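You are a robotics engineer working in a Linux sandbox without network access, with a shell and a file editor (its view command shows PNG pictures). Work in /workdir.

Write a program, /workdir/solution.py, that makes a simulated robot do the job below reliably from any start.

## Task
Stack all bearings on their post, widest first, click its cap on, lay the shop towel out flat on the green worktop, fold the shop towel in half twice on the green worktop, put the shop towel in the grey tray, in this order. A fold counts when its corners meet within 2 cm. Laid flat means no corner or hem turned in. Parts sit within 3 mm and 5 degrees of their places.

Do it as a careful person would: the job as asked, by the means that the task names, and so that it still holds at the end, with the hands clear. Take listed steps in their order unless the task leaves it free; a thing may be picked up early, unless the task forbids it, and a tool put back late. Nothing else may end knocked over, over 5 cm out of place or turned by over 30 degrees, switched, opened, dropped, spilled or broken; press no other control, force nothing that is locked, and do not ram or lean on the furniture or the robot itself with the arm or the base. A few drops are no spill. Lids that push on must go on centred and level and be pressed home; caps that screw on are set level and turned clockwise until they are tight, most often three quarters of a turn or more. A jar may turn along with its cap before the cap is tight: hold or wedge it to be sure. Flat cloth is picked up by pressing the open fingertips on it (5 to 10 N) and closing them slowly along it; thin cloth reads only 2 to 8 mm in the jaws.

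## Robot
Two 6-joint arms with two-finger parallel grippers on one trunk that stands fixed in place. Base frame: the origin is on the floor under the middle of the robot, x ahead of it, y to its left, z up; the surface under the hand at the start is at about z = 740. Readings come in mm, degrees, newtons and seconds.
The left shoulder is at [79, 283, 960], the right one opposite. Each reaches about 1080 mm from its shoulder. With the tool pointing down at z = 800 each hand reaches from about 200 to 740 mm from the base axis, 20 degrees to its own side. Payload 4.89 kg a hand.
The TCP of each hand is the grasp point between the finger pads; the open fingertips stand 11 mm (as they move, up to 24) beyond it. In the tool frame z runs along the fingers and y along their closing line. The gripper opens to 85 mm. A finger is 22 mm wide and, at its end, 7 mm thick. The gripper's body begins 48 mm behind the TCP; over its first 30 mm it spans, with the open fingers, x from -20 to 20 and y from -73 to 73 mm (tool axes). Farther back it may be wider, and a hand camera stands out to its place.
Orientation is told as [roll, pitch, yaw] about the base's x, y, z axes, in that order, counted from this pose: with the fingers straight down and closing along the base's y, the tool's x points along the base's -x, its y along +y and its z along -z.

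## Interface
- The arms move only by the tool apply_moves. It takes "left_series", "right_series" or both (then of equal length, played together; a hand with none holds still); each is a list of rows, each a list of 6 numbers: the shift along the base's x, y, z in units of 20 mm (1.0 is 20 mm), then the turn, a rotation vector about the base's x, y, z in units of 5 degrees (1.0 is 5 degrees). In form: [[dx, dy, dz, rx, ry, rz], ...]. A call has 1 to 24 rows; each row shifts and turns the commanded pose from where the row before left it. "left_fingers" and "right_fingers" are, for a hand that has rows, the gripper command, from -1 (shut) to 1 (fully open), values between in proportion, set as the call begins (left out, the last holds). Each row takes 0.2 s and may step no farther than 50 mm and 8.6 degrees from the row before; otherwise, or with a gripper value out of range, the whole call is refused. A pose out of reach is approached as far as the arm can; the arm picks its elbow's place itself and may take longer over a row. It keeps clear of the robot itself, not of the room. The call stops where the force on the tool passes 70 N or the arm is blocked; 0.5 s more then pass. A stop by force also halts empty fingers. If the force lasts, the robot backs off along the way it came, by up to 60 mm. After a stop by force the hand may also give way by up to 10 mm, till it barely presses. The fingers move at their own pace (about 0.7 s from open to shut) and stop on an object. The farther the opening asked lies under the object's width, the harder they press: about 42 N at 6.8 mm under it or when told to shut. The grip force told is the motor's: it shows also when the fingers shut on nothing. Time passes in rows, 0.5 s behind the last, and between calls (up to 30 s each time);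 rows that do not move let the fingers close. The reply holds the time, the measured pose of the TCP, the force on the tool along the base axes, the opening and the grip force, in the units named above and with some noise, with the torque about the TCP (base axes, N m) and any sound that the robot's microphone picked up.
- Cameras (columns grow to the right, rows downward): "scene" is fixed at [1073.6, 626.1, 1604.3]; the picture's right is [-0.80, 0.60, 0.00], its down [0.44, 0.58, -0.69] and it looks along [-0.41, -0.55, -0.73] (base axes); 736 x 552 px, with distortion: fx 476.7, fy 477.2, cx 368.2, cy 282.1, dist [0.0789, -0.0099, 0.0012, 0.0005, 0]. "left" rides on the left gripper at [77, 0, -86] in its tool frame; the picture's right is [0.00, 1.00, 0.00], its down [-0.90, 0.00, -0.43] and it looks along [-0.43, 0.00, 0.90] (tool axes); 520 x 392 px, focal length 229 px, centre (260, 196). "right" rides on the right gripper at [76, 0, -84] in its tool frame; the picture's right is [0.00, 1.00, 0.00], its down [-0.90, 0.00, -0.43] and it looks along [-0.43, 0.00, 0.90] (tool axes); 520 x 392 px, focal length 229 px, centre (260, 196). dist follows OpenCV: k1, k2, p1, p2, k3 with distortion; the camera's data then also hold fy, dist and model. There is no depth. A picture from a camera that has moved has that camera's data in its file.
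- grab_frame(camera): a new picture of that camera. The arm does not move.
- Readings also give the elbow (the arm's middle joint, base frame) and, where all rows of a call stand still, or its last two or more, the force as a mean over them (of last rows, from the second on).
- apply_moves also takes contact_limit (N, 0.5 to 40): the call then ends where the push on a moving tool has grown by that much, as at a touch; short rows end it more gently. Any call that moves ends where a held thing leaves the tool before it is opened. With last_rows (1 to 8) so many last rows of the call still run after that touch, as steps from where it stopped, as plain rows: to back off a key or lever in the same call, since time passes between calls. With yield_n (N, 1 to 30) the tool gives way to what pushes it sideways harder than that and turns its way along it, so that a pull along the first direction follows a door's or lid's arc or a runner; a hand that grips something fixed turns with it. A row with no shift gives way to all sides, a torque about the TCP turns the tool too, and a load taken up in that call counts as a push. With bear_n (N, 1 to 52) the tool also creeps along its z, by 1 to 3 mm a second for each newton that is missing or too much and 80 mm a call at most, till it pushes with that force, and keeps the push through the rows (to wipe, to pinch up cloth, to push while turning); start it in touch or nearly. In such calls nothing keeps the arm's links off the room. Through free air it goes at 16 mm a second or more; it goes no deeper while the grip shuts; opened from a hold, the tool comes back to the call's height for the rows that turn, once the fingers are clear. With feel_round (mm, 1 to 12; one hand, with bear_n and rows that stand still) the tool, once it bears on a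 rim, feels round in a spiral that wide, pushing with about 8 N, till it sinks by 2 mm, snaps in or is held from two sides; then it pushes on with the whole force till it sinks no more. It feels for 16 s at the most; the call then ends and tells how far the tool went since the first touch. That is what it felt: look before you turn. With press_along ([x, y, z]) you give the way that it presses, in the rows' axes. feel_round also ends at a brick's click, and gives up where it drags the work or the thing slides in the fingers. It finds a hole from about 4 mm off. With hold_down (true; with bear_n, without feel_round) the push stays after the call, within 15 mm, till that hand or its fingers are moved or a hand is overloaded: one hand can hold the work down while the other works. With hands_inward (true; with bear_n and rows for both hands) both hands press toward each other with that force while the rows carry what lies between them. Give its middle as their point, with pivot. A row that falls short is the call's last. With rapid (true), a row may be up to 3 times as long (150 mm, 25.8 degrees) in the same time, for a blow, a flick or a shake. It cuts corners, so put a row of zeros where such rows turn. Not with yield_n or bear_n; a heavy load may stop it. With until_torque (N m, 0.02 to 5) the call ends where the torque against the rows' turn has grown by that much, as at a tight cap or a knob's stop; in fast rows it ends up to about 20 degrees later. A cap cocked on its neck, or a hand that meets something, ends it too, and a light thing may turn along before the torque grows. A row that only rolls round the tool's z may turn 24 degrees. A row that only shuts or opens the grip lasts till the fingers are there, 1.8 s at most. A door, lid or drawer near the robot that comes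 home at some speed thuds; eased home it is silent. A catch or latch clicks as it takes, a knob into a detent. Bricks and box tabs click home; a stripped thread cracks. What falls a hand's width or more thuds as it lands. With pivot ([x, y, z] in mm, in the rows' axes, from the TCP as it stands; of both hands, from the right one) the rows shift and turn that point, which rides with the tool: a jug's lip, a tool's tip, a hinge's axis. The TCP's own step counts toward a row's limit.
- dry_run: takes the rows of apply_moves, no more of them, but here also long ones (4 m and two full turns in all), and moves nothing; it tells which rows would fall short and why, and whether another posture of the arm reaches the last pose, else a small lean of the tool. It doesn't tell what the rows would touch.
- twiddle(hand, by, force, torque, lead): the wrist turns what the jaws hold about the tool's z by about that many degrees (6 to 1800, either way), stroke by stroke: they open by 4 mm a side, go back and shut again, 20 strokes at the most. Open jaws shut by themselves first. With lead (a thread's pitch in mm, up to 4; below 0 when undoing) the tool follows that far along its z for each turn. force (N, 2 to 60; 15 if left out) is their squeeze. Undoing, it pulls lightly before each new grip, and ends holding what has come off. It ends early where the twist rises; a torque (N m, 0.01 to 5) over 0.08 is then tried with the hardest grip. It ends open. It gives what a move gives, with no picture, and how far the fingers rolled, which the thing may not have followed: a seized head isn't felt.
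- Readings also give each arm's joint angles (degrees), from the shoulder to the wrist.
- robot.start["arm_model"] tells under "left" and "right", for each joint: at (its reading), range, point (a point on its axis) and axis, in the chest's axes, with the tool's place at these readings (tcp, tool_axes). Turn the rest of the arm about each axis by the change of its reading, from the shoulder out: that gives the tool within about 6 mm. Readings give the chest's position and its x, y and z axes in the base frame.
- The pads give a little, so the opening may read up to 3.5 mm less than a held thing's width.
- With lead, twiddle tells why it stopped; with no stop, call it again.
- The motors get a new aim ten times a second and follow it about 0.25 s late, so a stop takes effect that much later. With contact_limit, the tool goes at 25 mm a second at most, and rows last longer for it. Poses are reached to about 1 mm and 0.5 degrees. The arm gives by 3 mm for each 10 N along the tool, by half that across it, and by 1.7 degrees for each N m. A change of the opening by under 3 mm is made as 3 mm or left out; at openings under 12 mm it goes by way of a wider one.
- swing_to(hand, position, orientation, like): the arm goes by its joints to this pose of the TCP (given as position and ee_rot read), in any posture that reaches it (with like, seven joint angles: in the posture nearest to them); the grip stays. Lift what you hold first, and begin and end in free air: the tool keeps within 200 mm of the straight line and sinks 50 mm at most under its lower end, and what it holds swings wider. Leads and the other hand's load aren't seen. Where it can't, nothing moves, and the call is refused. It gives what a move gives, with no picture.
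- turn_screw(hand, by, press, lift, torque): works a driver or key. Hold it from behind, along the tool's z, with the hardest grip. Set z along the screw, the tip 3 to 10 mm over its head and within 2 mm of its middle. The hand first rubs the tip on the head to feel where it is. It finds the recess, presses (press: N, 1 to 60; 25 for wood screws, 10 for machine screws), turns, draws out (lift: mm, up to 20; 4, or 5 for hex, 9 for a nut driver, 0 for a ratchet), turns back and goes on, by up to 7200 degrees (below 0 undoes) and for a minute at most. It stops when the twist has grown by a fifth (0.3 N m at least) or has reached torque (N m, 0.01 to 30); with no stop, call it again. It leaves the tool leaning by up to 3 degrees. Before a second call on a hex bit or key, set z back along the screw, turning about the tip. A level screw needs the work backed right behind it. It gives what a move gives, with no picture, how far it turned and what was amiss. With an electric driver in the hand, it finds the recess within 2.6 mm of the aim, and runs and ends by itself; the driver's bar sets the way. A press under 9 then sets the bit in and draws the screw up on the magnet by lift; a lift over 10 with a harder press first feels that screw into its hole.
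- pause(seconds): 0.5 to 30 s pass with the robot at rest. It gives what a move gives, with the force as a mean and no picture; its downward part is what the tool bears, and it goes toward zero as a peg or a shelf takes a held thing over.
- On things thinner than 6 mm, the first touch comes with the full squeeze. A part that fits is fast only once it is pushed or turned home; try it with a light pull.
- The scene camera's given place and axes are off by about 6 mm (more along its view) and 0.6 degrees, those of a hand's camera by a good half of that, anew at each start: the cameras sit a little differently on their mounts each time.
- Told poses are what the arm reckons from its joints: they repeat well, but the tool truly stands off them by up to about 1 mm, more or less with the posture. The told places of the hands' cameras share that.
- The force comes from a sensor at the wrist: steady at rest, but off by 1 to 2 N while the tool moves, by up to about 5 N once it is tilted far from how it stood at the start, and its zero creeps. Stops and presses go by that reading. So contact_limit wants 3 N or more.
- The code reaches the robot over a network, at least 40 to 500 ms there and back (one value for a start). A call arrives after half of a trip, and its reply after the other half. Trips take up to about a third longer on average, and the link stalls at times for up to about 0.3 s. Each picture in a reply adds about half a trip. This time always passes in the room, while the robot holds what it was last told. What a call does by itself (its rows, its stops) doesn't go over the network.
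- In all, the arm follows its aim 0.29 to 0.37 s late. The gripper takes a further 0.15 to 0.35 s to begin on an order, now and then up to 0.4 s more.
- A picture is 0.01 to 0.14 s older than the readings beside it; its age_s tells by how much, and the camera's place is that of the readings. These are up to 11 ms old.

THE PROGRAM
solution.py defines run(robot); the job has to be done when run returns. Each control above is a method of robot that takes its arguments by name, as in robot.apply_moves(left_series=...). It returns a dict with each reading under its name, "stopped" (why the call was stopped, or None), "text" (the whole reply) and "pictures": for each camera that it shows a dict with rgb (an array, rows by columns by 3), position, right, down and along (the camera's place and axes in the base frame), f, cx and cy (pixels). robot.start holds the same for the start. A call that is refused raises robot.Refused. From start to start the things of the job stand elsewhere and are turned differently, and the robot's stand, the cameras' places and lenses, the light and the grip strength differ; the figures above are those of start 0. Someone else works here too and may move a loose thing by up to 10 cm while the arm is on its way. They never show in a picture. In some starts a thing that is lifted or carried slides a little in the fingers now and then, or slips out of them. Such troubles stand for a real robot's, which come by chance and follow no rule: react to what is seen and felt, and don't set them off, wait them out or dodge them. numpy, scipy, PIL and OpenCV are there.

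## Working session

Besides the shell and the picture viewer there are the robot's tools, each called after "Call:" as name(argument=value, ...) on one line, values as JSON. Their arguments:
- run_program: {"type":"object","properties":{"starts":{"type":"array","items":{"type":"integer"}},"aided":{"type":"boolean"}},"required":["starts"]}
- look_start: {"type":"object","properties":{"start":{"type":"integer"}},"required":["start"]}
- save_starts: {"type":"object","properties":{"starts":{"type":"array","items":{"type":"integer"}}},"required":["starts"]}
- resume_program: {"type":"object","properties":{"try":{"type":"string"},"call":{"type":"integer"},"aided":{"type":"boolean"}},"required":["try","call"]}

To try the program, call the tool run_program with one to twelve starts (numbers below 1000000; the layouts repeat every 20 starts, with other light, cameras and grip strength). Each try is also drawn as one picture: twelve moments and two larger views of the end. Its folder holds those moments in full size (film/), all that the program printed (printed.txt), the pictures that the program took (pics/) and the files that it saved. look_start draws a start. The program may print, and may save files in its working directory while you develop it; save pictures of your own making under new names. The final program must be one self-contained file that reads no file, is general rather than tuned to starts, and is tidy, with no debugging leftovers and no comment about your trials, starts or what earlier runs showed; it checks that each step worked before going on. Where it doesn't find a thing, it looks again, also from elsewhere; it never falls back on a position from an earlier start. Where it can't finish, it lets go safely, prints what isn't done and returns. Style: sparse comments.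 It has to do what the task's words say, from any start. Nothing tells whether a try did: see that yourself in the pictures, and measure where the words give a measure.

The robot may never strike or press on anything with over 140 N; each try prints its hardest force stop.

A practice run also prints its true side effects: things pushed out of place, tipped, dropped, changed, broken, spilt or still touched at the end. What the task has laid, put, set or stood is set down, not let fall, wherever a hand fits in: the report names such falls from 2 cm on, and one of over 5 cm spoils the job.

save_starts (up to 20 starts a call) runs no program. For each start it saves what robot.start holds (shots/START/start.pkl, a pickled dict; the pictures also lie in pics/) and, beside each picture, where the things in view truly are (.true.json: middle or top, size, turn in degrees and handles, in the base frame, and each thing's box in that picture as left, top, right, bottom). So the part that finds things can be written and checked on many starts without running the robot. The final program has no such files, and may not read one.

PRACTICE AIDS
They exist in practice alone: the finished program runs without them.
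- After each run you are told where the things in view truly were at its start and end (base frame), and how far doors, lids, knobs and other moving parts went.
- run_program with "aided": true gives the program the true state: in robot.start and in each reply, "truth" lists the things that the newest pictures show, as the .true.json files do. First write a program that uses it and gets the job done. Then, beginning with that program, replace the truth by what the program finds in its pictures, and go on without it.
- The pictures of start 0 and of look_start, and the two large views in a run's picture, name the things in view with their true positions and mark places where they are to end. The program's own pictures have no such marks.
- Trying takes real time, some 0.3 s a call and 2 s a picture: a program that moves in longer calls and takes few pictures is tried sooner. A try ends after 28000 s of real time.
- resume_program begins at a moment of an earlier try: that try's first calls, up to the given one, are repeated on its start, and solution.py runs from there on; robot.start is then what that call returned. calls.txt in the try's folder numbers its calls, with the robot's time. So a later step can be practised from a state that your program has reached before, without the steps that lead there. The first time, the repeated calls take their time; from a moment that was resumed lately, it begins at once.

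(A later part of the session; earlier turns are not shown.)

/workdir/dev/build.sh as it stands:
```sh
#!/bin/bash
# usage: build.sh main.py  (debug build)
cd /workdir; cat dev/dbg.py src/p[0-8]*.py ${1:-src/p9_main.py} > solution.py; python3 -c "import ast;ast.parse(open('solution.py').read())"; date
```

```bash
cd /workdir; cat src/p4_stack.py; cat dev/m21.py dev/dbg.py dev/exp_common.py dev/bx.sh
```

```text
SAFE = TOP + 174
PITCH = 33.0
DOWN = [0.0, 0.0, -1.0]


class PartHand:
    """What the left hand does with small rigid parts. It holds them aslant, so that the post passes its palm."""

    def __init__(self, rig, bench):
        self.rig, self.bench = rig, bench
        self.loose = []

    @property
    def pose(self):
        return self.rig.pose("left")

    def rise(self):
        for _ in range(2):
            if self.pose[2] < SAFE - 6:
                self.rig.move({"left": at_height(self.pose, SAFE)})

    def go(self, p, opening=None):
        """Up, across above the post, and down."""
        self.rise()
        if not self.rig.travel({"left": at_height(p, max(p[2], SAFE))}, opening and {"left": opening}):
            return False
        return p[2] > SAFE - 1 or self.rig.move({"left": p}) and self.rig.arrived({"left": p})

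    def reaches(self, *poses):
        if any(abs(p[5] - self.rig.neutral_yaw("left", p)) > 165 for p in poses):
            return False
        return self.rig.reaches({"left": [at_height(self.pose, max(SAFE, self.pose[2])), at_height(poses[0], SAFE), *poses]})

    def lower(self, p, step=2.5):
        """Goes down till something is touched; gives how far short of the pose it ended."""
        self.rig.move({"left": p}, step=step, contact_limit=5)
        return self.pose[2] - p[2]

    def press(self, force, **options):
        self.rig.stay(["left"], 6, bear_n=force, press_along=DOWN, **options)

    def look(self):
        view = self.rig.look("left")
        dbg_views("look", [view], mount=self.rig.mount)
        return view

    def holds(self, part):
        return -2.2 < self.rig.opening("left") - part.width < 1.5

    def release(self, part):
        self.rig.grip({"left": part.width + 12})
        self.rise()

    def scan(self, stands):
        """Views from high above these places."""
        return [self.look() for x, y in stands if self.go(pose((x + 39, y), SAFE + 2, pitch=22), 85)]

    def close_views(self, top, yaws=(0, -45, 45, -90, 90, -135, 135), stands=((0, PITCH), (0, 0))):
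        """Views of a part from near by, one from above and one aslant."""
        for height, yaw in itertools.product((35, 90, 150), yaws):
            poses = [by_tips(top[:2] - back * direction(yaw), top[2] + height, yaw, pitch) for back, pitch in stands]
            if all(self.bench.gap(p, 85) > 8 for p in np.linspace(poses[0], poses[-1], 3)) and self.reaches(*poses):
                if self.go(poses[0], 85):
                    return [self.look()] + [self.look() for p in poses[1:] if self.rig.move({"left": p})]
        return []

    def settled(self, found):
        """A part that lies nearly level is taken to lie on the board or the worktop."""
        floor = min((DECK, TOP), key=lambda z: abs(z - found.foot[2] - 1))
        if slant(found.normal) < 6 and abs(floor - found.foot[2] - 1) < 5:
            found.foot, found.normal = np.r_[(found.foot + found.top)[:2] / 2, floor], UP
            found.top = found.foot + found.part.height * UP
        return found

    @staticmethod
    def grasp(found, yaw, pitch, lift):
        """The pose in which the pads' lowest corners stand a little above a part's underside."""
        tool = axes(pose((0, 0), 0, yaw, pitch))
        offset = np.r_[2 * direction(yaw), lift] - tool @ (-11, 0, tip_reach(found.part.width))
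        tilt = Rotation.from_rotvec(slant(found.normal) * unit(np.cross(UP, found.normal)), degrees=True).as_matrix()
        return oriented(found.foot + tilt @ offset, tilt @ tool, yaw)

    def best_grasp(self, poses, width, post=True):
        """The reachable pose, and the opening, that keep best off the other things."""
        rated = []
        for p, spare in itertools.product(poses, (13, 7)):
            gap = min(self.bench.gap(shifted(p, dz=dz), width + spare, self.loose, post) for dz in (0, 6))
            room = min(self.bench.gap(shifted(p, dz=6), width + spare, self.loose, post), 7)
            if gap > 0.3 and p[4] < 60:
                rating = room + 0.35 * spare - 25 * abs(axes(p)[2, 1]) - 0.008 * abs(p[5]) - 0.03 * abs(p[4] - 25)
                rated.append((rating + self.chance.normal(0, 0.3), p, width + spare))
        for _, p, opening in sorted(rated, key=lambda entry: -entry[0])[:30]:
            if self.reaches(p):
                return p, opening
        return None

    def take(self, part, p, opening, still_there):
        """Goes down round a part, makes sure that it has not been moved, and lifts it."""
        if not self.go(shifted(p, dz=32), opening):
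            return False
        short = self.lower(p, step=4)
        shift = still_there(self.look()) if short < 3.5 else None
        dbg("   take", part.name, p, opening, "short", short, "shift", shift)
        if shift is not None:
            if short > 0.8 or norm(shift) > 1.2:
                self.rig.move({"left": shifted(self.pose, *shift, dz=1.0 * (short > 0.8))})
            self.rig.stay(["left"], 2, {"left": 0})
            if self.holds(part):
                self.rise()
                if self.holds(part):
                    return True
        self.rig.grip({"left": max(opening, self.rig.opening("left") + 6)})
        self.rise()
        return False

    def set_down(self, part, p):
        if self.go(shifted(p, dz=14)):
            self.lower(shifted(p, dz=-12))
        self.release(part)


class StackJob(PartHand):
    """Stacks the bearings on the post and clicks the cap on."""

    def __init__(self, rig, bench):
        super().__init__(rig, bench)
        self.chance = np.random.default_rng(2)

    def stands(self, misses):
        x, y = self.bench.board.centre
        if misses < 2:
            return [(x + dx + 25 * misses, y - 40 * misses) for dx in (-70, 60, 200)]
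        near = max(self.bench.front + 110, 320)
        return [(sx, y + dy) for dy, way in ((110, 1), (-60, -1), (-260, 1)) for sx in np.linspace(near, 800, 4)[::way]]

    def seat(self, part):
        below = BEARINGS if part is CAP else BEARINGS[:BEARINGS.index(part)]
        return self.bench.post + sum(bearing.height for bearing in below) * UP

    def find_bearing(self, part, misses):
        """Tells the loose bearings apart from afar, then measures the wanted one from near by."""
        bench, parts = self.bench, BEARINGS[BEARINGS.index(part):]
        views = self.scan(self.stands(misses))
        bench.find_post(views)
        reach = np.array((240, 190) if misses < 2 else (620, 460))
        spots = [spot for spot in round_spots(views, np.maximum(bench.board.centre - reach, (bench.front - 20, -999)),
                                              bench.board.centre + reach, len(parts) + 4 + 3 * misses)
                 if norm(spot - bench.post[:2]) > 46 and outside(bench.worktop, spot) < 10]
        fits = [[fit_face(views, p, [*spot, bench.floor(spot) / 2 + DECK / 2 + p.height], (1.5, 3, 0.25), rounds=8)
                 for spot in spots] for p in parts]
        scores = np.array([[fit.score for fit in row] for row in fits])
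        found = {i: fits[i][j] for i, j in zip(*linear_sum_assignment(-scores)) if scores[i, j] > 0.62}
        dbg("survey", part.name, self.rig.state["clock"], [(f.part.name[:3], f.top.round(), round(f.score, 2)) for f in found.values()])
        self.loose = [(f.top, f.part.width / 2 + 1.5, f.top[2] + 3) for i, f in found.items() if i]
        caps = [cap_patch(view, np.r_[bench.board.centre, DECK + 8], 300) for view in views]
        self.loose += [(cap.place, 16, DECK + 22) for cap in caps if cap]
        views = self.close_views(found[0].top) if 0 in found else []
        if not views:
            return None
        fits = [fit_face(views, p, found[0].top, (1.2, 3, 0.15), found[0].normal, 16) for p in parts[:3]]
        dbg_fit("close", fits[0], [round(f.score, 2) for f in fits])
        if fits[0].score < max(0.7, *(fit.score - 0.02 for fit in fits)):
            return None
        return self.settled(fits[0])

    def take_bearing(self, found, on_post=False):
        def still_there(view):
            now = fit_face([view], found.part, found.top, (1.2, 1.0, 0.04), found.normal)
            dbg_fit("down", now)
            shift = (now.top - found.top)[:2]
            return shift if now.score > 0.68 and norm(shift) < 4 else None

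        yaws = (0, -30, 30) if on_post else range(-180, 166, 15)
        grasp = self.best_grasp([self.grasp(found, yaw, PITCH, 1.8) for yaw in yaws], found.part.width, not on_post)
        return grasp and self.take(found.part, *grasp, still_there)

    def bring(self, part, lift, locate):
        """Carries a held part to just above the post; gives a pose for each height of its underside, or None."""
        bench = self.bench
        level = Item(part=part, foot=np.zeros(3), normal=UP)
        above = self.grasp(level, 0, PITCH, lift)
        for aside in ((95, 0), (80, 60), (20, 110)):
            if not self.go(at_height(shifted(above, *(bench.post[:2] + aside)), SAFE)) or not self.holds(part):
                return None
            view = self.look()
            held = locate(view, self.pose[:3] - above[:3] + part.height * UP)
            if held is None:
                return None
            grasped = axes(self.pose).T @ ((held.top + held.foot) / 2 - self.pose[:3])
            view.hide(held.top, part.width / 2 + 3)
            if bench.find_post([view]):
                break
        else:
            return None

        def at(height):
            return placed(above, grasped, np.r_[bench.post[:2], height + part.height / 2])

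        return at if self.go(at(bench.post[2] + POST.tip + 10)) and self.holds(part) else None

    def thread(self, part):
        """Lowers the held bearing over the post onto its step, and lets go of it there."""
        def locate(view, top):
            held = fit_face([view], part, top, (2.0, 1.0, 0.1), rounds=16)
            dbg_fit("held", held, held.top - top)
            return held if held.score > 0.68 and slant(held.normal) < 25 else None

        bench = self.bench
        for _ in range(3):
            at = self.bring(part, 1.8, locate)
            if not at:
                break
            seat = self.seat(part)[2]
            self.lower(at(seat + part.height + 5), step=5)
            view = self.look()
            post, clarity = fit_post([view], bench.post, 1.0)
            held = locate(view, np.r_[bench.post[:2], self.pose[2] - at(0)[2] + part.height]) if self.holds(part) else None
            dbg("   over", post - bench.post, clarity, self.pose[2] - at(seat + part.height + 5)[2])
            if held and clarity > 0.08:
                aim = np.clip((post - held.top)[:2], -2, 2) + (self.pose - at(0))[:2]
                dbg("   aim", aim)
                self.rig.move({"left": at_height(shifted(at(0), *aim), self.pose[2])})
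                if self.lower(shifted(at(seat - 5), *aim)) > 7.5 and self.holds(part):
                    self.press(8, feel_round=3)
                dbg("   seated", self.pose[2] - at(seat)[2])
                if -4 < self.pose[2] - at(seat)[2] < part.height + 2:
                    return self.release(part)
            self.rise()
        self.put_aside(part)

    def free_place(self):
        """The place on the board that is farthest from all things."""
        board = self.bench.board
        places = board.centre + np.array(list(itertools.product(range(-120, 121, 15), range(-60, 61, 15)))) @ board.axes
        things = [*self.loose, (self.bench.post, 110, 0)]
        return max(places, key=lambda xy: min(-outside(board, xy), *(norm(xy - p[:2]) - r for p, r, _ in things)))

    def put_aside(self, part):
        if self.rig.opening("left") > 8:
            spot = Item(part=part, foot=np.r_[self.free_place(), DECK], normal=UP)
            self.set_down(part, self.grasp(spot, 0, PITCH, 3))
        self.rise()

    def on_post(self, part):
        """The bearing as it sits on the post, or None if it is not there."""
        post = self.bench.post
        stands = [by_tips(post[:2] + (dx, 0), post[2] + POST.tip + 28, 0, PITCH) for dx in (0, 85)]
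        views = [self.look() for p in stands if self.go(p, 85)]
        fits = [fit_face(views, part, self.seat(part) + (part.height + rise) * UP, (0.8, 2.5, 0.1))
                for rise in (0, part.height / 2, part.height)]
        found = max(fits, key=lambda fit: fit.score)
        dbg_fit("on post", found, found.foot - self.seat(part), [round(f.score, 2) for f in fits])
        return found if found.score > 0.78 and norm((found.top - post)[:2]) < 5 else None

    def stack(self, part):
        misses, found = 0, None
        for _ in range(10):
            stuck = found is not None
            found = found or self.find_bearing(part, misses)
            misses = 0 if found else misses + 1
            if misses > 3:
                break
            taken = found and self.take_bearing(found, stuck)
            if taken:
                self.thread(part)
            found = self.on_post(part) if taken or stuck else None
            if found and abs(found.foot[2] + 1 - self.seat(part)[2]) < 4.5 and slant(found.normal) < 9:
                return
        raise Unfinished(f"the {part.name} is not on the post")

    def find_cap(self, misses):
        bench = self.bench
        self.loose = []
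        views = self.scan(self.stands(misses))
        bench.find_post(views)
        patches = [cap_patch(view, np.r_[bench.board.centre, DECK + 6], 900) for view in views]
        places = [patch.place for patch in patches if patch and outside(bench.worktop, patch.place) < 15]
        views = self.close_views(places[0] + 10 * UP) if places else []
        level = [np.r_[direction(angle), 0] for angle in range(0, 180, 45)]
        cap = views and fit_cap(views, places[0], 25, [UP, *level])
        if cap and slant(cap.normal) > 50:
            yaws = sorted((wrap(heading(cap.normal) + off, 180) + half for off in (0, 25, -25) for half in (0, 180, -180)), key=abs)
            views += self.close_views(cap.centre, yaws, ((50, 0),))
            cap = fit_cap(views, cap.centre, 20, [cap.normal])
        if not cap or cap.misfit > 1.5:
            return None
        cap = closed_end_first(views, cap)
        dbg_fit("cap", cap, cap.misfit)
        return cap

    def take_cap(self, cap, poses):
        def still_there(view):
            now = fit_cap([view], cap.centre, 5, [cap.normal])
            return now and np.clip((now.centre - cap.centre)[:2], -2, 2)

        grasp = self.best_grasp(poses, CAP.width + 2)
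        return grasp and self.take(CAP, *grasp, still_there) and grasp[0].tolist()

    def turn_cap(self, cap):
        """Gives the cap a quarter turn toward standing upright, or first moves it to where there is room for that."""
        place, upside_down = self.free_place(), slant(cap.normal) > 130
        grasped = np.array([-2, 0, tip_reach(CAP.width)])
        towards = heading(cap.normal)
        if slant(cap.normal) > 172 or abs(slant(cap.normal) - 90) < 12:
            yaws = range(-180, 166, 15) if upside_down else (towards - 360, towards, towards + 360)
            if self.take_cap(cap, [placed(pose((0, 0), 0, yaw, 55), grasped, cap.centre + 0.5 * UP) for yaw in yaws]):
                centre = np.r_[place, DECK + (CAP.width if upside_down else CAP.height) / 2]
                ends = [placed(pose((0, 0), 0, yaw, -35), grasped, centre) for yaw in (-90, 90, -60, 60, -120, 120, 180, 0)]
                end = next((p for p in ends if self.bench.gap(shifted(p, dz=8), 36) > 5 and self.reaches(p)), ends[0])
                return self.set_down(CAP, end)
            if norm(cap.centre[:2] - place) < 25:
                return None
        yaws = range(-180, 166, 15) if slant(cap.normal) > 172 else towards + np.arange(-360, 361, 180)
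        grasped = np.array([0, 0, tip_reach(CAP.width) - 3])
        start = self.take_cap(cap, [placed(pose((0, 0), 0, yaw), grasped, cap.centre) for yaw in yaws])
        if start:
            self.set_down(CAP, placed(pose((0, 0), 0, 90 * np.sign(start[5] + 1e-6)), grasped, np.r_[place, DECK + 12]))

    def click_on(self):
        """Sets the held cap on the pin and presses it home; True if it was heard to snap."""
        def locate(view, top):
            held = fit_cap([view], top - CAP.height / 2 * UP, 12)
            dbg_if(held, "   cap held", held and held.top - top, held and slant(held.normal), held and held.misfit)
            return held and cap_at(held.centre, UP)

        for _ in range(3):
            at = self.bring(CAP, 5, locate)
            if not at:
                break
            seat = self.seat(CAP)[2]
            self.rig.sounds = ""
            short = self.lower(at(seat - 3), step=2) - 3
            if fit_post([self.look()], self.bench.post, 1.0)[1] > 0.08 and short > -2.5:
                if short > 4:
                    self.press(10, feel_round=4)
                if self.pose[2] - at(seat)[2] < 4:
                    self.press(18)
                    self.release(CAP)
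                    return "snap" in self.rig.sounds
            self.rise()
        self.put_aside(CAP)
        return False

    def cap_on_post(self):
        post = self.bench.post
        stands = [by_tips(post[:2] + (dx, 0), post[2] + POST.tip + 45, 0, pitch) for dx, pitch in ((0, PITCH), (-20, 0))]
        cap = fit_cap([self.look() for p in stands if self.go(p, 85)], self.seat(CAP) + 12 * UP, 25)
        dbg_if(cap, "   cap on post", cap and cap.foot - self.seat(CAP), cap and slant(cap.normal))
        return cap if cap and norm((cap.centre - post)[:2]) < 6 else None

    def push_cap(self):
        """Presses on the cap with the shut fingertips."""
        top = self.seat(CAP) + CAP.height * UP
        if self.go(by_tips(top, top[2] + 22, 0), 1):
            self.lower(by_tips(top, top[2] - 3, 0))
            self.press(30)
        self.rise()

    def cap(self):
        misses = 0
        for _ in range(12):
            cap = self.find_cap(misses)
            misses = 0 if cap else misses + 1
            if misses > 3:
                break
            if cap and slant(cap.normal) > 42:
                self.turn_cap(cap)
            elif cap and self.take_cap(cap, [self.grasp(self.settled(cap), yaw, PITCH, 5) for yaw in range(-180, 166, 15)]):
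                snapped = self.click_on()
                cap = self.cap_on_post()
                if cap and not snapped:
                    self.push_cap()
                    cap = self.cap_on_post()
                if cap and cap.foot[2] - self.seat(CAP)[2] < 4:
                    return
        raise Unfinished("the cap is not on the post")
def overview(rig):
    views = []
    for k, (left, right, pitch) in enumerate((((500, 330), (500, -130), 18), ((720, 170), (720, -330), 8), ((480, 60), (500, -560), 18))):
        rig.travel({"left": pose(left, 1100, 0, pitch), "right": pose(right, 1100, 0, pitch)}, dict.fromkeys(HANDS, 85))
        if k == 0: [rig.calibrate(h) for h in HANDS]
        views += [rig.look(hand) for hand in HANDS]
    dbg_views("overview", views, mount=rig.mount)
    return views
def run(robot):
    dbg(time.time()); dbg_truth(robot.start)
    rig = Rig(robot)
    bench = Bench(overview(rig))
    job = StackJob(rig, bench)
    try:
        for part in BEARINGS: job.stack(part)
        job.cap()
        dbg('DONE')
    except Unfinished as e:
        dbg('UNFINISHED', e); print(e)
    job.rise()
    dbg(time.time())
import builtins, pickle, time
import numpy as _np
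_np.set_printoptions(precision=1, suppress=True, linewidth=220)
TRUTH = {}
def dbg(*a):
    with open("log.txt", "a") as f: builtins.print(*[round(float(x), 2) if isinstance(x, (float, _np.floating)) else x for x in a], file=f)
def dbg_if(c, *a):
    if c: dbg(*a)
def dbg_truth(r):
    t = r.get('truth') or []
    if isinstance(t, dict): t = t['things']
    for x in t: TRUTH[x['name']] = x
def dbg_towel(tag=''):
    t = TRUTH.get('shop towel')
    if t: dbg('   TRUE', tag, [[int(v) for v in c] for c in t['own_corners']], t['lies_open'], t['top_z'])
def dbg_move(rig, rows, fingers, options):
    s = rig.state
    dbg('      mv', s['clock'], len(next(iter(rows.values()))), {k[0]: round(float(v)) for k, v in (fingers or {}).items()} or '', {k: v for k, v in options.items() if k != 'rapid'} or '',
        *[f"|{h[0]} {rig.pose(h)} F{rig.force(h)} o{s[h+'_opening']}/{s[h+'_finger_force']:.0f}" for h in rows], (s['stopped'] or '')[:110], *[f'{k}={v}' for k, v in s.items() if 'sound' in k or 'heard' in k])
_COUNT = {}
def dbg_save(tag, obj):
    _COUNT[tag] = _COUNT.get(tag, -1) + 1
    with open(f'{tag}_{_COUNT[tag]:02d}.pkl', 'wb') as f: pickle.dump((obj, dict(TRUTH)), f)
def dbg_views(tag, views, **extra):
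    dbg_save(tag, dict(views=[(v.picture, v.tool, v.opening) for v in views], **extra))
def dbg_image(tag, rgb):
    import cv2
    _COUNT['i' + tag] = _COUNT.get('i' + tag, -1) + 1
    cv2.imwrite(f"{tag}_{_COUNT['i'+tag]:02d}.jpg", _np.clip(rgb, 0, 255).astype('uint8')[..., ::-1])
def draw_cloth(c, marks=(), truth=None):
    import cv2
    v = _np.clip(c.plan.rgb, 0, 255).astype('uint8').copy()
    P = lambda p: tuple(int(round(x)) for x in c.plan.cell(p[:2])[::-1])
    if c.found:
        cv2.polylines(v, [_np.array([P(p) for p in c.edge])], True, (255, 255, 255), 1)
        for k in c.corners:
            cv2.putText(v, f'{k.quality:.2f}/{k.kind}', P(k.tip + (-6, -30)), 0, 0.7, (255, 255, 0) if k.quality > 0.45 else (0, 0, 0), 2)
        cv2.putText(v, f'{c.cover:.2f} {c.box.sides[0]:.0f}x{c.box.sides[1]:.0f}', (5, v.shape[0] - 10), 0, 0.8, (255, 255, 0), 2)
    t = truth or TRUTH.get('shop towel')
    if t:
        for i, p in enumerate(t['own_corners']): cv2.circle(v, P(p), 7, (0, 255, 255) if i % 2 else (255, 0, 255), 2)
    for p in marks: cv2.circle(v, P(p), 6, (0, 0, 255), -1)
    return v
def dbg_cloth(c, marks=()):
    dbg_image('cloth', draw_cloth(c, marks))
def dbg_peek(rig, tag):
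    if 'truth' in rig.robot.start:
        dbg_truth(rig.robot.grab_frame(camera='scene')); dbg_towel(tag)
def dbg_corners(rig, tag):
    if 'truth' in rig.robot.start:
        for cam in ('right', 'left', 'scene'):
            r = rig.robot.grab_frame(camera=cam); dbg_truth(r)
            t = r.get('truth') or []
            if any(x['name'] == 'shop towel' for x in (t['things'] if isinstance(t, dict) else t)): break
        dbg_towel(tag)
        return _np.array(TRUTH['shop towel']['own_corners'])[:, :2]
def dbg_gaps(tag):
    t = TRUTH.get('shop towel')
    if t:
        C = _np.array(t["own_corners"])
        dbg('GAPS', tag, _np.sort([_np.linalg.norm(C[i] - C[j]) for i in range(4) for j in range(i)]).round(), t['lies_open'])
def dbg_fit(tag, f, *a):
    t = TRUTH.get(f.part.name if f.part.name != 'cap' else 'keeper cap')
    c = (f.top + f.foot) / 2
    dbg('   FIT', tag, f.part.name[:5], 'n%02d' % _COUNT.get('look', -1), c, 'tilt', round(slant(f.normal)), 'score', getattr(f, 'score', 0.0), *(('err', c - t['centre'], 'ttilt', t.get('tilt')) if t else ()), *a)

HOVER=130.0
PARK={"left":pose((430,470),1050),"right":pose((430,-520),1050)}
RELEASE=14;TILT=30;LANDING=16;FLAP=25;PATH=((0,.1,.3,.4,.55,1),(0,.09,.26,.28,.22,0))
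def setup(robot,overview=True):
    dbg(time.time()); dbg_truth(robot.start)
    rig=Rig(robot)
    views=[]
    for k,(l,r) in enumerate((((500,330),(500,-130)),((720,170),(720,-330)),((480,60),(500,-560)))):
        rig.travel({'left':pose(l,1100,0,8),'right':pose(r,1100,0,8)},dict.fromkeys(HANDS,85))
        if k==0: [rig.calibrate(h) for h in HANDS]
        views+=[rig.look(h) for h in HANDS]
    dbg_views('overview',views,mount=rig.mount)
    post=np.array(TRUTH['bearing post']['centre']); W=post[:2]+(274,-350)
    tr=TRUTH['grey tray']; tc=np.array(tr.get('top',tr.get('centre')))[:2]; ty=wrap(tr['yaw'],90)
    ymax=tc[1]+130*(abs(np.cos(np.radians(ty)))+abs(np.sin(np.radians(ty))))
    def clear(p,w):
        cam=p[:3]+axes(p)@[77,0,-86]
        for s in (1,-1):
            f=p[:2]+s*(w/2+4)*axes(p)[:2,1]
            if (np.abs(f-W-(-189,390))<(164,109)).all() or max(abs((f-tc)@direction(ty)),abs((f-tc)@direction(ty+90)))<136: return False
        return norm(cam[:2]-post[:2])>70
    bench=Item(front=W[0]-394,spot=np.array([max(W[0]-394+28,425)+197,max((ymax+W[1]+285)/2,W[1]+285-222)]),clear=clear,tc=tc,ty=ty)
    return rig,bench,TowelJob(rig,bench)
#!/bin/bash
cd /workdir; cat dev/exp_common.py $1 > /tmp/main.py; dev/build.sh /tmp/main.py
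```

```bash
cd /workdir; cat src/p5_cloth.py src/p6_towel.py
```

```text
TOWEL = 400.0
CHECK = 50.0
STRIPE = 5.0


class Cloth:
    """The towel's outline in a plan, and the corners that lie free on the worktop."""

    def __init__(self, plan):
        self.plan = plan
        red, yellow, light = chroma(plan.rgb)
        core = morph((red > 0.075) & (yellow < 0.55 * red) & plan.seen, cv2.MORPH_OPEN, 5)
        core = morph(core, cv2.MORPH_CLOSE, 17)
        core = ndimage.binary_fill_holes(largest(core))
        self.found = core.sum() > 0.04 * TOWEL ** 2
        if not self.found:
            return
        rim = morph(core, cv2.MORPH_DILATE, 13) & (red > -0.005) & plan.seen
        rim &= (red > 0.03) | (light > np.median(light[core]))
        self.mask = ndimage.binary_fill_holes(largest(morph(core | rim, cv2.MORPH_OPEN, 3)))
        self.whole = plan.seen[morph(self.mask, cv2.MORPH_DILATE, 7)].all() and not (
            self.mask[[0, -1]].any() or self.mask[:, [0, -1]].any())
        self.points = plan.place(np.argwhere(self.mask))
        self.centre = self.points.mean(0)
        self.cover = len(self.points) / TOWEL ** 2
        self.box = rectangle(plan.outline(self.mask))
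        self.edge = self.evenly(plan.outline(self.mask))
        self.stripes = self.paleness()
        self.corners = self.free_corners()
        self.frame = [self.box_corner(*signs) for signs in ((-1, -1), (-1, 1), (1, 1), (1, -1))]
        self.sides = [norm(a.tip - b.tip) for a, b in zip(self.frame, self.frame[1:] + self.frame[:1])]

    def paleness(self):
        """A mix of red and green in which towel and worktop are equally dark and the stripes stand out."""
        rgb = cv2.GaussianBlur(self.plan.rgb, (0, 0), 0.8)
        beside = morph(self.mask, cv2.MORPH_DILATE, 25) & ~self.mask & self.plan.seen
        contrast = np.median(rgb[self.mask], 0) - np.median(rgb[beside], 0)
        mix = np.clip(contrast[0] / max(-contrast[1], 1.0), 1.0, 4.0)
        return np.log(rgb[..., 0] + mix * rgb[..., 1] + 20)

    @staticmethod
    def evenly(outline):
        """The outline smoothed, anticlockwise, one point a millimetre."""
        if cv2.contourArea(outline.astype(np.float32), True) < 0:
            outline = outline[::-1]
        outline = ndimage.gaussian_filter1d(outline, 1.2, axis=0, mode="wrap")
        closed = np.vstack([outline, outline[:1]])
        run = np.r_[0, np.cumsum(np.linalg.norm(np.diff(closed, axis=0), axis=1))]
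        at = np.arange(0, run[-1], 1.0)
        return np.stack([np.interp(at, run, closed[:, k]) for k in (0, 1)], 1)

    def around(self, point, radius=35):
        """The way into the cloth from a point of its outline, and the share of cloth about it."""
        near = self.points[np.linalg.norm(self.points - point, axis=1) < radius]
        return unit(near.mean(0) - point), len(near) / (np.pi * radius ** 2)

    def box_corner(self, *signs):
        """Where the two hems near a corner of the box would meet, and how far the cloth falls short of it."""
        inward = -np.array(signs)[:, None] * self.box.axes
        rough = self.box.centre - self.box.sides / 2 @ inward
        local = (self.edge - rough) @ inward.T
        lines = []
        for k in (0, 1):
            hem = self.edge[(local[:, k] > 38) & (local[:, k] < 140) & (local[:, 1 - k] < np.minimum(local[:, k], 50))]
            if len(hem) < 40:
                return Item(tip=rough, hems=inward, inward=unit(inward.sum(0)), blunt=np.inf)
            line = cv2.fitLine(hem.astype(np.float32), cv2.DIST_L1, 0, 0.01, 0.01).ravel().astype(float)
            lines.append((line[2:], line[:2] * np.sign(line[:2] @ inward[k])))
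        (a, u), (b, v) = lines
        tip = a + u * np.linalg.lstsq(np.c_[u, -v], b - a, rcond=None)[0][0]
        blunt = 0.0 if self.plan.values(self.mask * 1.0, tip[None])[0] > 0.5 else np.linalg.norm(self.edge - tip, axis=1).min()
        return Item(tip=tip, hems=np.array([u, v]), inward=unit(u + v), blunt=float(blunt))

    def free_corners(self):
        edge, n = self.edge, len(self.edge)
        ahead, behind = np.roll(edge, -25, 0) - edge, np.roll(edge, 25, 0) - edge
        angle = (np.degrees(np.arctan2(behind[:, 1], behind[:, 0]) - np.arctan2(ahead[:, 1], ahead[:, 0]))) % 360
        corners = []
        for k in np.flatnonzero((angle == ndimage.minimum_filter1d(angle, 31, mode="wrap")) & (angle < 125)):
            lines, bent = [], 0.0
            for way in (1, -1):
                arm = edge[(k + way * np.arange(6, 38)) % n]
                along = np.linalg.svd(arm - arm.mean(0))[2][0]
                along = along * np.sign(along @ (arm[-1] - arm[0]))
                lines.append((arm.mean(0), along))
                bent = max(bent, float(np.std((arm - arm.mean(0)) @ perp(along))))
            (a, u), (b, v) = lines
            skew = abs(np.degrees(np.arcsin(np.clip(u @ v, -1, 1))))
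            if skew > 28 or bent > 2.5:
                continue
            tip = a + u * np.linalg.solve(np.c_[u, -v], b - a)[0]
            blunt = norm(tip - edge[k])
            match, lined = self.pattern(tip, u, v)
            quality = match - 0.008 * skew - 0.08 * bent - 0.03 * max(0.0, blunt - 3)
            corners.append(Item(tip=tip, hems=(u, v), inward=unit(u + v), kind=sum(lined) % 2, quality=quality))
        return sorted(corners, key=lambda c: -c.quality)

    def pattern(self, tip, u, v):
        """How well the checks fit a true corner here, and which of its hems carry a stripe."""
        s = np.arange(1.5, 64.0)
        patch = tip + s[:, None, None] * u + s[None, :, None] * v
        valid = self.plan.values(self.mask.astype(np.float32), patch) > 0.99
        if valid.mean() < 0.5:
            return 0.0, (0, 0)
        seen = self.plan.values(self.stripes, patch)
        seen = seen - ndimage.gaussian_filter(seen * valid, 9) / (ndimage.gaussian_filter(valid * 1.0, 9) + 1e-6)
        seen = seen[valid] - seen[valid].mean()
        best = (0.0, (0, 0))
        for lined in itertools.product((0, 1), repeat=2):
            for slack in itertools.product((-2.0, 0.0, 2.0), repeat=2):
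                bands = []
                for has, off in zip(lined, slack):
                    middles = (STRIPE / 2 + 0.5, CHECK + 2 + off) if has else (CHECK - 1 + off,)
                    bands.append(sum(np.exp(-0.5 * ((s - m) / 2.6) ** 2) for m in middles))
                model = np.maximum(bands[0][:, None], bands[1][None, :])[valid]
                best = max(best, (float(unit(model - model.mean()) @ unit(seen)), lined))
        return best


def hem_offsets(view, corner, z):
    """How far out the two hems of a corner lie in a view, against where they are expected; None where unseen."""
    red = chroma(view.rgb, 0.7)[0]
    offsets = []
    for along, inward in (corner.hems, corner.hems[::-1]):
        normal = -unit(inward - along * (along @ inward))
        out = np.arange(40, -40, -0.5)
        xy = corner.tip + np.arange(30, 95, 3.0)[:, None, None] * along + out[:, None] * normal
        points = np.dstack([xy, np.full(xy.shape[:2], z)])
        seen, profile = view.sample(points, view.free) > 250, view.sample(points, red)
        found = []
        for row, valid in zip(profile, seen):
            green, cloth = (row < -0.03) & valid, (row > 0.085) & valid
            starts = [k for k in np.flatnonzero(green[:-1] & ~green[1:]) if green[max(k - 4, 0):k].all() and cloth[k:k + 24].sum() > 6]
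            if starts:
                found.append(out[starts[-1]] - 0.6)
        offsets.append((normal, np.median(found) if len(found) > 5 else None))
    return offsets


def corner_shift(view, corner, z):
    """How far a corner has moved, as far as the view shows it."""
    return sum((offset * normal for normal, offset in hem_offsets(view, corner, z) if offset is not None), np.zeros(2))


LAYER = 1.4
GATHER = 24.0


class ClothHands:
    """What the two hands do with cloth."""

    def __init__(self, rig, bench):
        self.rig, self.bench = rig, bench
        self.touch = TOP + tip_reach(0)

    @staticmethod
    def hold(point, inward, depth=19.0, width=44.0, layers=1, kind=None, worth=0.0):
        """A pinch at the towel's outline: one finger just outside it, the other pushing cloth against it."""
        return Item(point=point, inward=inward, xy=point + depth * inward, width=width, layers=layers, kind=kind, worth=worth)

    def stances(self, hand, hold, later=0.0):
        """Poses for a pinch, the outer finger lower by the cloth's thickness; first the one that suits a later turn."""
        middle = self.rig.neutral_yaw(hand, hold.xy) - later / 2
        yaw = middle + wrap(heading(hold.inward) + 90 - middle, 180)
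        lean = np.degrees((hold.layers - 0.6) * LAYER / (hold.width + 7))
        poses = [pose(hold.xy, self.touch, y, roll=lean * (direction(y + 90) @ hold.inward))
                 for y in (yaw, yaw - 180 * np.sign(yaw - middle))]
        return [p for p in poses if abs(p[5] - middle) + abs(later) / 2 < 172 and self.bench.clear(p, hold.width)]

    def arrange(self, holds, later=None, sequel=None):
        """Poses for taking the holds such that the arms can also follow the sequel, or None."""
        options = [self.stances(hand, hold, (later or {}).get(hand, 0.0)) for hand, hold in holds.items()]
        for choice in itertools.product(*options):
            poses = dict(zip(holds, choice))
            after = sequel(poses) if sequel else dict.fromkeys(poses, ())
            if after and self.rig.reaches({hand: [shifted(p, dz=HOVER), p, *after[hand]] for hand, p in poses.items()}):
                return poses
        return None

    def hover(self, poses, openings):
        return self.rig.travel({hand: shifted(p, dz=HOVER) for hand, p in poses.items()}, openings)

    def pinch(self, holds, poses):
        """From above, presses the fingertips on the cloth and shuts them; True if every hand has cloth."""
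        rig, todo = self.rig, dict(poses)
        for attempt in range(3):
            widths = {hand: holds[hand].width + 6 * attempt for hand in todo}
            rig.move({h: [shifted(p, dz=25), at_height(p, TOP + 4 + LAYER * holds[h].layers + tip_reach(widths[h]))]
                      for h, p in todo.items()}, widths, step=32)
            rig.stay(todo, 6, bear_n=8)
            rig.stay(todo, 3, dict.fromkeys(todo, 0), bear_n=8)
            rig.move({hand: shifted(p, dz=14) for hand, p in todo.items()}, dict.fromkeys(todo, 0), step=8)
            todo = {h: shifted(p, *(2 * holds[h].inward)) for h, p in todo.items() if not self.has_cloth(h)}
            if not todo:
                return True
        return False

    def has_cloth(self, hand):
        return self.rig.opening(hand) > 0.95

    def let_go(self, hands, opening=32):
        self.rig.grip(dict.fromkeys(hands, opening))
        self.rig.move({h: at_height(self.rig.pose(h), max(self.touch + HOVER, self.rig.pose(h)[2])) for h in hands})

    def glide(self, ends, rows):
        """Moves from pose to pose in a number of rows, starting and ending gently."""
        starts = {hand: self.rig.pose(hand) for hand in ends}
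        return self.rig.follow({h: starts[h] + eased(rows)[:, None] * (p - starts[h]) for h, p in ends.items()})

    def stretch(self, limit):
        """Draws the hands apart till the cloth is taut; gives their distance."""
        rig = self.rig
        ends = {hand: rig.pose(hand) for hand in HANDS}
        chord = (ends["left"] - ends["right"])[:2]
        extra = (limit - norm(chord)) / 2
        if extra > 2:
            rig.move({h: shifted(p, *(SIDE[h] * extra * unit(chord))) for h, p in ends.items()}, step=6, contact_limit=3.5)
        return norm((rig.pose("left") - rig.pose("right"))[:2])

    def smooth(self, corner, middle, layers):
        """One hand holds the towel down while the other strokes a turned-up corner outward."""
        rig, out = self.rig, -corner.inward
        for wiper, holder in sorted((HANDS, HANDS[::-1]), key=lambda hands: -SIDE[hands[0]] * out[1]):
            start = corner.tip - 62 * out
            pin = middle - max(0.0, 150 - norm(start - middle)) * out
            for beyond in (12, 0):
                end = corner.tip + beyond * out
                holds = {wiper: self.hold(end, out, 0, 0, 0.6), holder: self.hold(pin, perp(out), 0, 0, 0.6)}
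                ways = lambda p: {wiper: [shifted(p[wiper], *(start - end))], holder: [p[holder]]}
                poses = self.arrange(holds, sequel=ways)
                if not poses:
                    continue
                stroke = shifted(poses[wiper], dz=2.8 + LAYER * layers)
                down = {wiper: shifted(stroke, *(start - end)), holder: shifted(poses[holder], dz=LAYER * layers - 2.2)}
                if not self.hover(down, dict.fromkeys(HANDS, 0)):
                    return False
                rig.move({hand: [shifted(p, dz=40), shifted(p, dz=12), shifted(p, dz=4), p] for hand, p in down.items()})
                rig.move({wiper: stroke}, step=12)
                rig.move({wiper: [shifted(stroke, dz=30), shifted(stroke, dz=HOVER)],
                          holder: [down[holder], shifted(down[holder], dz=HOVER)]})
                return True
        return False


class TowelJob(ClothHands):
    """Flattens the towel, folds it twice and puts it in the tray."""

    def __init__(self, rig, bench):
        super().__init__(rig, bench)
        self.chance = np.random.default_rng(1)
        self.placed = []

    def survey(self):
        rig, bench = self.rig, self.bench
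        x, y = bench.spot
        rig.travel({"left": PARK["left"], "right": pose((max(x - 70, 380), y), 1090, pitch=8)}, dict.fromkeys(HANDS, 85))
        views = [rig.look("right")]
        rig.travel({"right": pose((min(x + 190, 760), y), 1070, pitch=5)})
        views.append(rig.look("right"))
        cloth = Cloth(Plan(views, (bench.front - 20, y - 330), (x + 380, y + 330), TOP + 2))
        dbg_views("survey", views, spot=bench.spot, front=bench.front, mount=rig.mount)
        dbg_towel("survey")
        if not cloth.found:
            raise Unfinished("the towel is not in sight")
        dbg("survey", rig.state["clock"], cloth.cover, np.round(cloth.sides), np.array([c.blunt for c in cloth.frame]), [(c.tip.round(), round(c.quality, 2), c.kind) for c in cloth.corners if c.quality > 0.3])
        dbg_cloth(cloth)
        return cloth

    @staticmethod
    def is_open(cloth):
        return cloth.cover > 0.92 and min(cloth.sides) > 0.93 * TOWEL and max(cloth.sides) < 1.05 * TOWEL

    def is_flat(self, cloth):
        return cloth.cover > 0.95 and min(cloth.sides) > 0.955 * TOWEL and self.is_open(cloth) and all(
            corner.blunt < 9.5 for corner in cloth.frame)

    def holds(self, cloth):
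        """Places to take the towel by: its corners, as far as they are known, and points of its outline."""
        if self.is_open(cloth):
            tips = [min(cloth.edge, key=lambda p: norm(p - c.tip)) for c in cloth.frame]
            return [self.hold(tip, c.inward, kind=k % 2, worth=0.7) for k, (tip, c) in enumerate(zip(tips, cloth.frame))], []
        corners = [self.hold(c.tip, c.inward, kind=c.kind, worth=min(c.quality, 0.7) / 0.7)
                   for c in cloth.corners if c.quality > 0.36]
        for place, kind in self.placed:
            near = cloth.edge[np.linalg.norm(cloth.edge - place, axis=1) < 45]
            if len(near) and all(norm(c.point - place) > 60 for c in corners):
                point = min(near[::3], key=lambda p: cloth.around(p)[1])
                corners.append(self.hold(point, cloth.around(point)[0], 22, 50, kind=kind, worth=0.6))
        others = []
        for point in cloth.edge[::20]:
            inward, share = cloth.around(point)
            if share < 0.53 and all(norm(c.point - point) > 70 for c in corners):
                others.append(self.hold(point, inward, 22, 54, worth=0.5 - share))
        return corners, others

    def pairs(self, cloth):
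        """Holds for the left and the right hand, the most promising first."""
        corners, others = self.holds(cloth)
        rated = []
        for a, b in itertools.combinations(corners + others, 2):
            chord = b.xy - a.xy
            if norm(chord) < 150:
                continue
            rating = a.worth + b.worth + min(norm(chord), 330) / 400 + self.chance.normal(0, 0.05)
            hem = a.kind is not None and b.kind is not None
            if hem and (a.kind == b.kind or norm(chord) > TOWEL + 10):
                continue
            if a.kind is not None:
                rating += 2.0 if hem else 0.8 * min(abs(unit(chord) @ perp(unit(cloth.centre - a.xy))), 0.55) / 0.55
            for left, right in ((a, b), (b, a)):
                across = unit(left.xy - right.xy)
                flips = (cloth.centre - left.xy) @ perp(across) < 0
                if across[1] > -0.35:
                    rated.append((rating + 0.25 * across[1] + 0.7 * (hem and flips), {"left": left, "right": right}, flips))
        return [entry[1:] for entry in sorted(rated, key=lambda r: -r[0])]

    @staticmethod
    def turns(holds, flips):
        """How far each wrist turns between taking the towel and laying it out."""
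        chord = holds["left"].xy - holds["right"].xy
        slants = {hand: wrap(heading(hold.inward) - heading(chord) + 90) for hand, hold in holds.items()}
        return {hand: wrap(90 - heading(chord)) - 2 * slant * (flips and abs(slant) < 70) for hand, slant in slants.items()}

    def abreast(self, centre, z, span, angle, yaws):
        """Poses of the hands at the ends of a chord that points from the right hand to the left."""
        poses = {}
        for hand, yaw in yaws.items():
            xy = centre + SIDE[hand] * span / 2 * direction(angle)
            middle = self.rig.neutral_yaw(hand, xy)
            poses[hand] = pose(xy, z, np.clip(yaw, middle - 168, middle + 168))
        return poses

    def lifting(self, poses, turns):
        """The way from a pinch up to where the towel hangs free, across the place for it."""
        chord = (poses["left"] - poses["right"])[:2]
        start, angle, span = (poses["left"] + poses["right"])[:2] / 2, heading(chord), norm(chord)
        x, y = self.bench.spot
        aloft, slack = np.array([max(x - 150, 400), y]), max(min(span, 300), 0.8 * span)
        path = [self.abreast(start + t * (aloft - start), self.touch + 14 + min(1.0, 0.25 + t) * (TOWEL + 6),
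                             span + t * (slack - span), angle + t * wrap(90 - angle),
                             {hand: poses[hand][5] + t * turns[hand] for hand in HANDS}) for t in np.r_[0, eased(10)]]
        return {hand: [p[hand] for p in path] for hand in HANDS}

    def laying(self, span, yaws):
        """The way that draws the hanging towel out on the worktop, away from the robot."""
        x, y = self.bench.spot
        end, high, low = x + TOWEL / 2 - GATHER, self.touch + TOWEL + 20, self.touch + RELEASE
        path = [self.abreast(np.array([end - (1 - t) * (TOWEL + 45), y]), high + min(1.0, 1.03 * t) * (low - high),
                             min(span, np.interp(t, (0.45, 0.8), (span, TOWEL + 10))), 90, yaws) for t in np.r_[0, eased(22)]]
        return {hand: [p[hand] for p in path] for hand in yaws}

    def choose(self, cloth):
        """Holds and poses for spreading the towel; one hand alone if the other cannot get at it."""
        for holds, flips in self.pairs(cloth)[:16]:
            turns = self.turns(holds, flips)

            def sequel(poses):
                up = self.lifting(poses, turns)
                down = self.laying(350, {hand: poses[hand][5] + turns[hand] for hand in HANDS})
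                return {hand: [up[hand][5], up[hand][-1], down[hand][0], down[hand][-1]] for hand in HANDS}

            poses = self.arrange(holds, turns, sequel)
            if poses:
                dbg("spread", [(h.xy.round(), h.kind, round(h.worth, 2)) for h in holds.values()], turns, flips)
                return holds, poses, turns
        corners, others = self.holds(cloth)
        for hold, hand in itertools.product(sorted(corners + others, key=lambda h: -h.worth)[:8], HANDS[::-1]):
            poses = self.arrange({hand: hold})
            if poses:
                dbg("spread alone", hand, hold.xy.round())
                return {hand: hold}, poses, {hand: -poses[hand][5]}
        raise Unfinished("the towel is out of reach")

    def spread(self, cloth):
        """Takes the towel by two points, stretches it in the air and draws it out on the worktop."""
        rig = self.rig
        holds, poses, turns = self.choose(cloth)
        self.placed = []
        if not self.hover(poses, {hand: hold.width for hand, hold in holds.items()}):
            return
        self.pinch(holds, poses)
        if any(map(self.has_cloth, holds)):
            if len(holds) == 2:
                rig.follow(self.lifting(poses, turns))
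            else:
                self.glide({hand: shifted(p, dz=TOWEL) for hand, p in poses.items()}, 10)
        if len(holds) == 2 and all(map(self.has_cloth, holds)):
            self.stretch(1.4 * TOWEL)
        holding = [hand for hand in holds if self.has_cloth(hand)]
        span = norm((rig.pose("left") - rig.pose("right"))[:2]) - 8 if len(holding) == 2 else 0.0
        dbg("   taut", span, holding)
        if len(holding) == 1:
            rig.travel({hand: PARK[hand] for hand in HANDS if hand not in holding})
        if holding:
            path = self.laying(span, {hand: poses[hand][5] + turns[hand] for hand in holding})
            self.glide({hand: way[0] for hand, way in path.items()}, 7)
            rig.follow({hand: way[:1] * 2 + way for hand, way in path.items()})
            self.placed = [(rig.pose(hand)[:2] + (12, 12 * SIDE[hand]), holds[hand].kind) for hand in holding
                           if holds[hand].kind is not None and self.has_cloth(hand)]
        self.let_go(holds)

    def flatten(self, tries):
        for _ in range(tries):
            cloth = self.survey()
            if self.is_open(cloth) and not self.is_flat(cloth):
                turned = [corner for corner in cloth.frame if corner.blunt > 8]
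                if [corner for corner in turned if self.smooth(corner, cloth.centre, 1)]:
                    cloth = self.survey()
            if self.is_flat(cloth):
                return cloth
            self.spread(cloth)
        return self.survey()

    @staticmethod
    def arc(start, end, shares, hand):
        """Poses on the way of a fold: up and over, then low and flat, so that the top layer comes down taut."""
        a, b = tips(start), tips(end)
        way = []
        for s in shares:
            rise = norm(b - a) * np.interp(s, *PATH)
            point = a + s * (b - a) + (0, -SIDE[hand] * 5 * min(1.0, 8 * s, 8 - 8 * s), rise)
            way.append(by_tips(point, point[2], np.interp(s, (0.05, 0.8), (start[5], end[5])),
                               roll=np.interp(s, (0.5, 0.97), (start[3], end[3]))))
        return way

    def fold(self, cloth, layers):
        """Carries the two far corners onto the near ones, turning them over."""
        rig = self.rig
        movers = {"left": cloth.frame[2], "right": cloth.frame[3]}
        targets = {"left": cloth.frame[1], "right": cloth.frame[0]}
        holds = {hand: self.hold(c.tip + min(c.blunt, 8) / 2 * c.inward, c.inward, 18, layers=layers) for hand, c in movers.items()}
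        turns = {hand: wrap(heading(-targets[hand].inward) - heading(movers[hand].inward)) for hand in HANDS}

        def arcs(starts, shares):
            ways = {}
            for hand, start in starts.items():
                yaw, inward = start[5] + turns[hand], targets[hand].inward
                end = by_tips(targets[hand].tip + FLAP * inward, TOP + LANDING + layers * LAYER, yaw,
                              roll=TILT * (direction(yaw + 90) @ inward))
                ways[hand] = self.arc(start, end, shares, hand)
            return ways

        def sequel(poses):
            return all(SIDE[hand] * axes(p)[1, 0] > 0 for hand, p in poses.items()) and arcs(poses, (0.35, 0.8, 1.0))

        poses = self.arrange(holds, turns, sequel)
        if not poses:
            return False
        self.hover(poses, {hand: holds[hand].width for hand in HANDS})
        views = {hand: rig.look(hand) for hand in HANDS}
        dbg_views("hover", views.values(), mount=rig.mount)
        before = dbg_corners(rig, "before")
        for hand in HANDS:
            shift = corner_shift(views[hand], movers[hand], TOP + layers * LAYER)
            dbg("   mover", hand, movers[hand].tip, shift, movers[hand].blunt)
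            poses[hand] = shifted(poses[hand], *shift)
        if not self.pinch(holds, poses):
            self.let_go(HANDS, 50)
            return True
        starts = {hand: rig.pose(hand) for hand in HANDS}
        dbg_corners(rig, "pinched")
        dbg("   tips", *[tips(p) for p in starts.values()], *[rig.opening(h) for h in HANDS], rig.force("left"))
        for shares in (0.8 * eased(18), 0.8 + 0.16 * eased(4), (0.98, 1.0)):
            rig.follow(arcs(starts, shares))
            views = {hand: rig.look(hand) for hand in HANDS}
            dbg_views("mid", views.values(), mount=rig.mount)
            mid = dbg_corners(rig, "mid")
            for hand in HANDS:
                shift = corner_shift(views[hand], targets[hand], TOP + layers * LAYER)
                targets[hand] = Item(**{**vars(targets[hand]), "tip": targets[hand].tip + shift})
                dbg("   target", hand, targets[hand].tip, shift, 'tips', tips(rig.pose(hand)), rig.force(hand))
        rig.grip(dict.fromkeys(HANDS, 14))
        away = {hand: backed(rig.pose(hand), 35) for hand in HANDS}
        rig.move(away, step=12)
        rig.move({hand: pose(p, TOP + HOVER, p[5]) for hand, p in away.items()})
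        return True

    def slide(self, cloth, goal, angle, layers):
        """Presses the towel with both hands and slides it, turning, till its middle is at the goal."""
        rig, low = self.rig, TOP + tip_reach(30) + layers * LAYER - 1.5
        lever = np.array([55.0 * np.sign(angle), 90.0]) @ cloth.box.axes

        def poses(shares, z):
            return {hand: [pose(cloth.box.centre + t * (goal - cloth.box.centre) + SIDE[hand] * turned(lever, t * angle), z,
                                heading(lever) + t * angle - 90 - 90 * SIDE[hand]) for t in shares] for hand in HANDS}

        ways = {hand: poses([0], low + HOVER)[hand] + poses((0, 0.5, 1), low)[hand] for hand in HANDS}
        if not rig.reaches(ways) or not rig.travel(poses([0], low + HOVER), dict.fromkeys(HANDS, 30)):
            return False
        rig.move({hand: [at_height(way[1], low + dz) for dz in (40, 10, 0)] for hand, way in ways.items()}, step=24)
        rig.follow(poses(eased(18), low))
        rig.move({hand: [shifted(rig.pose(hand), dz=dz) for dz in (20, HOVER)] for hand in HANDS})
        return True
```

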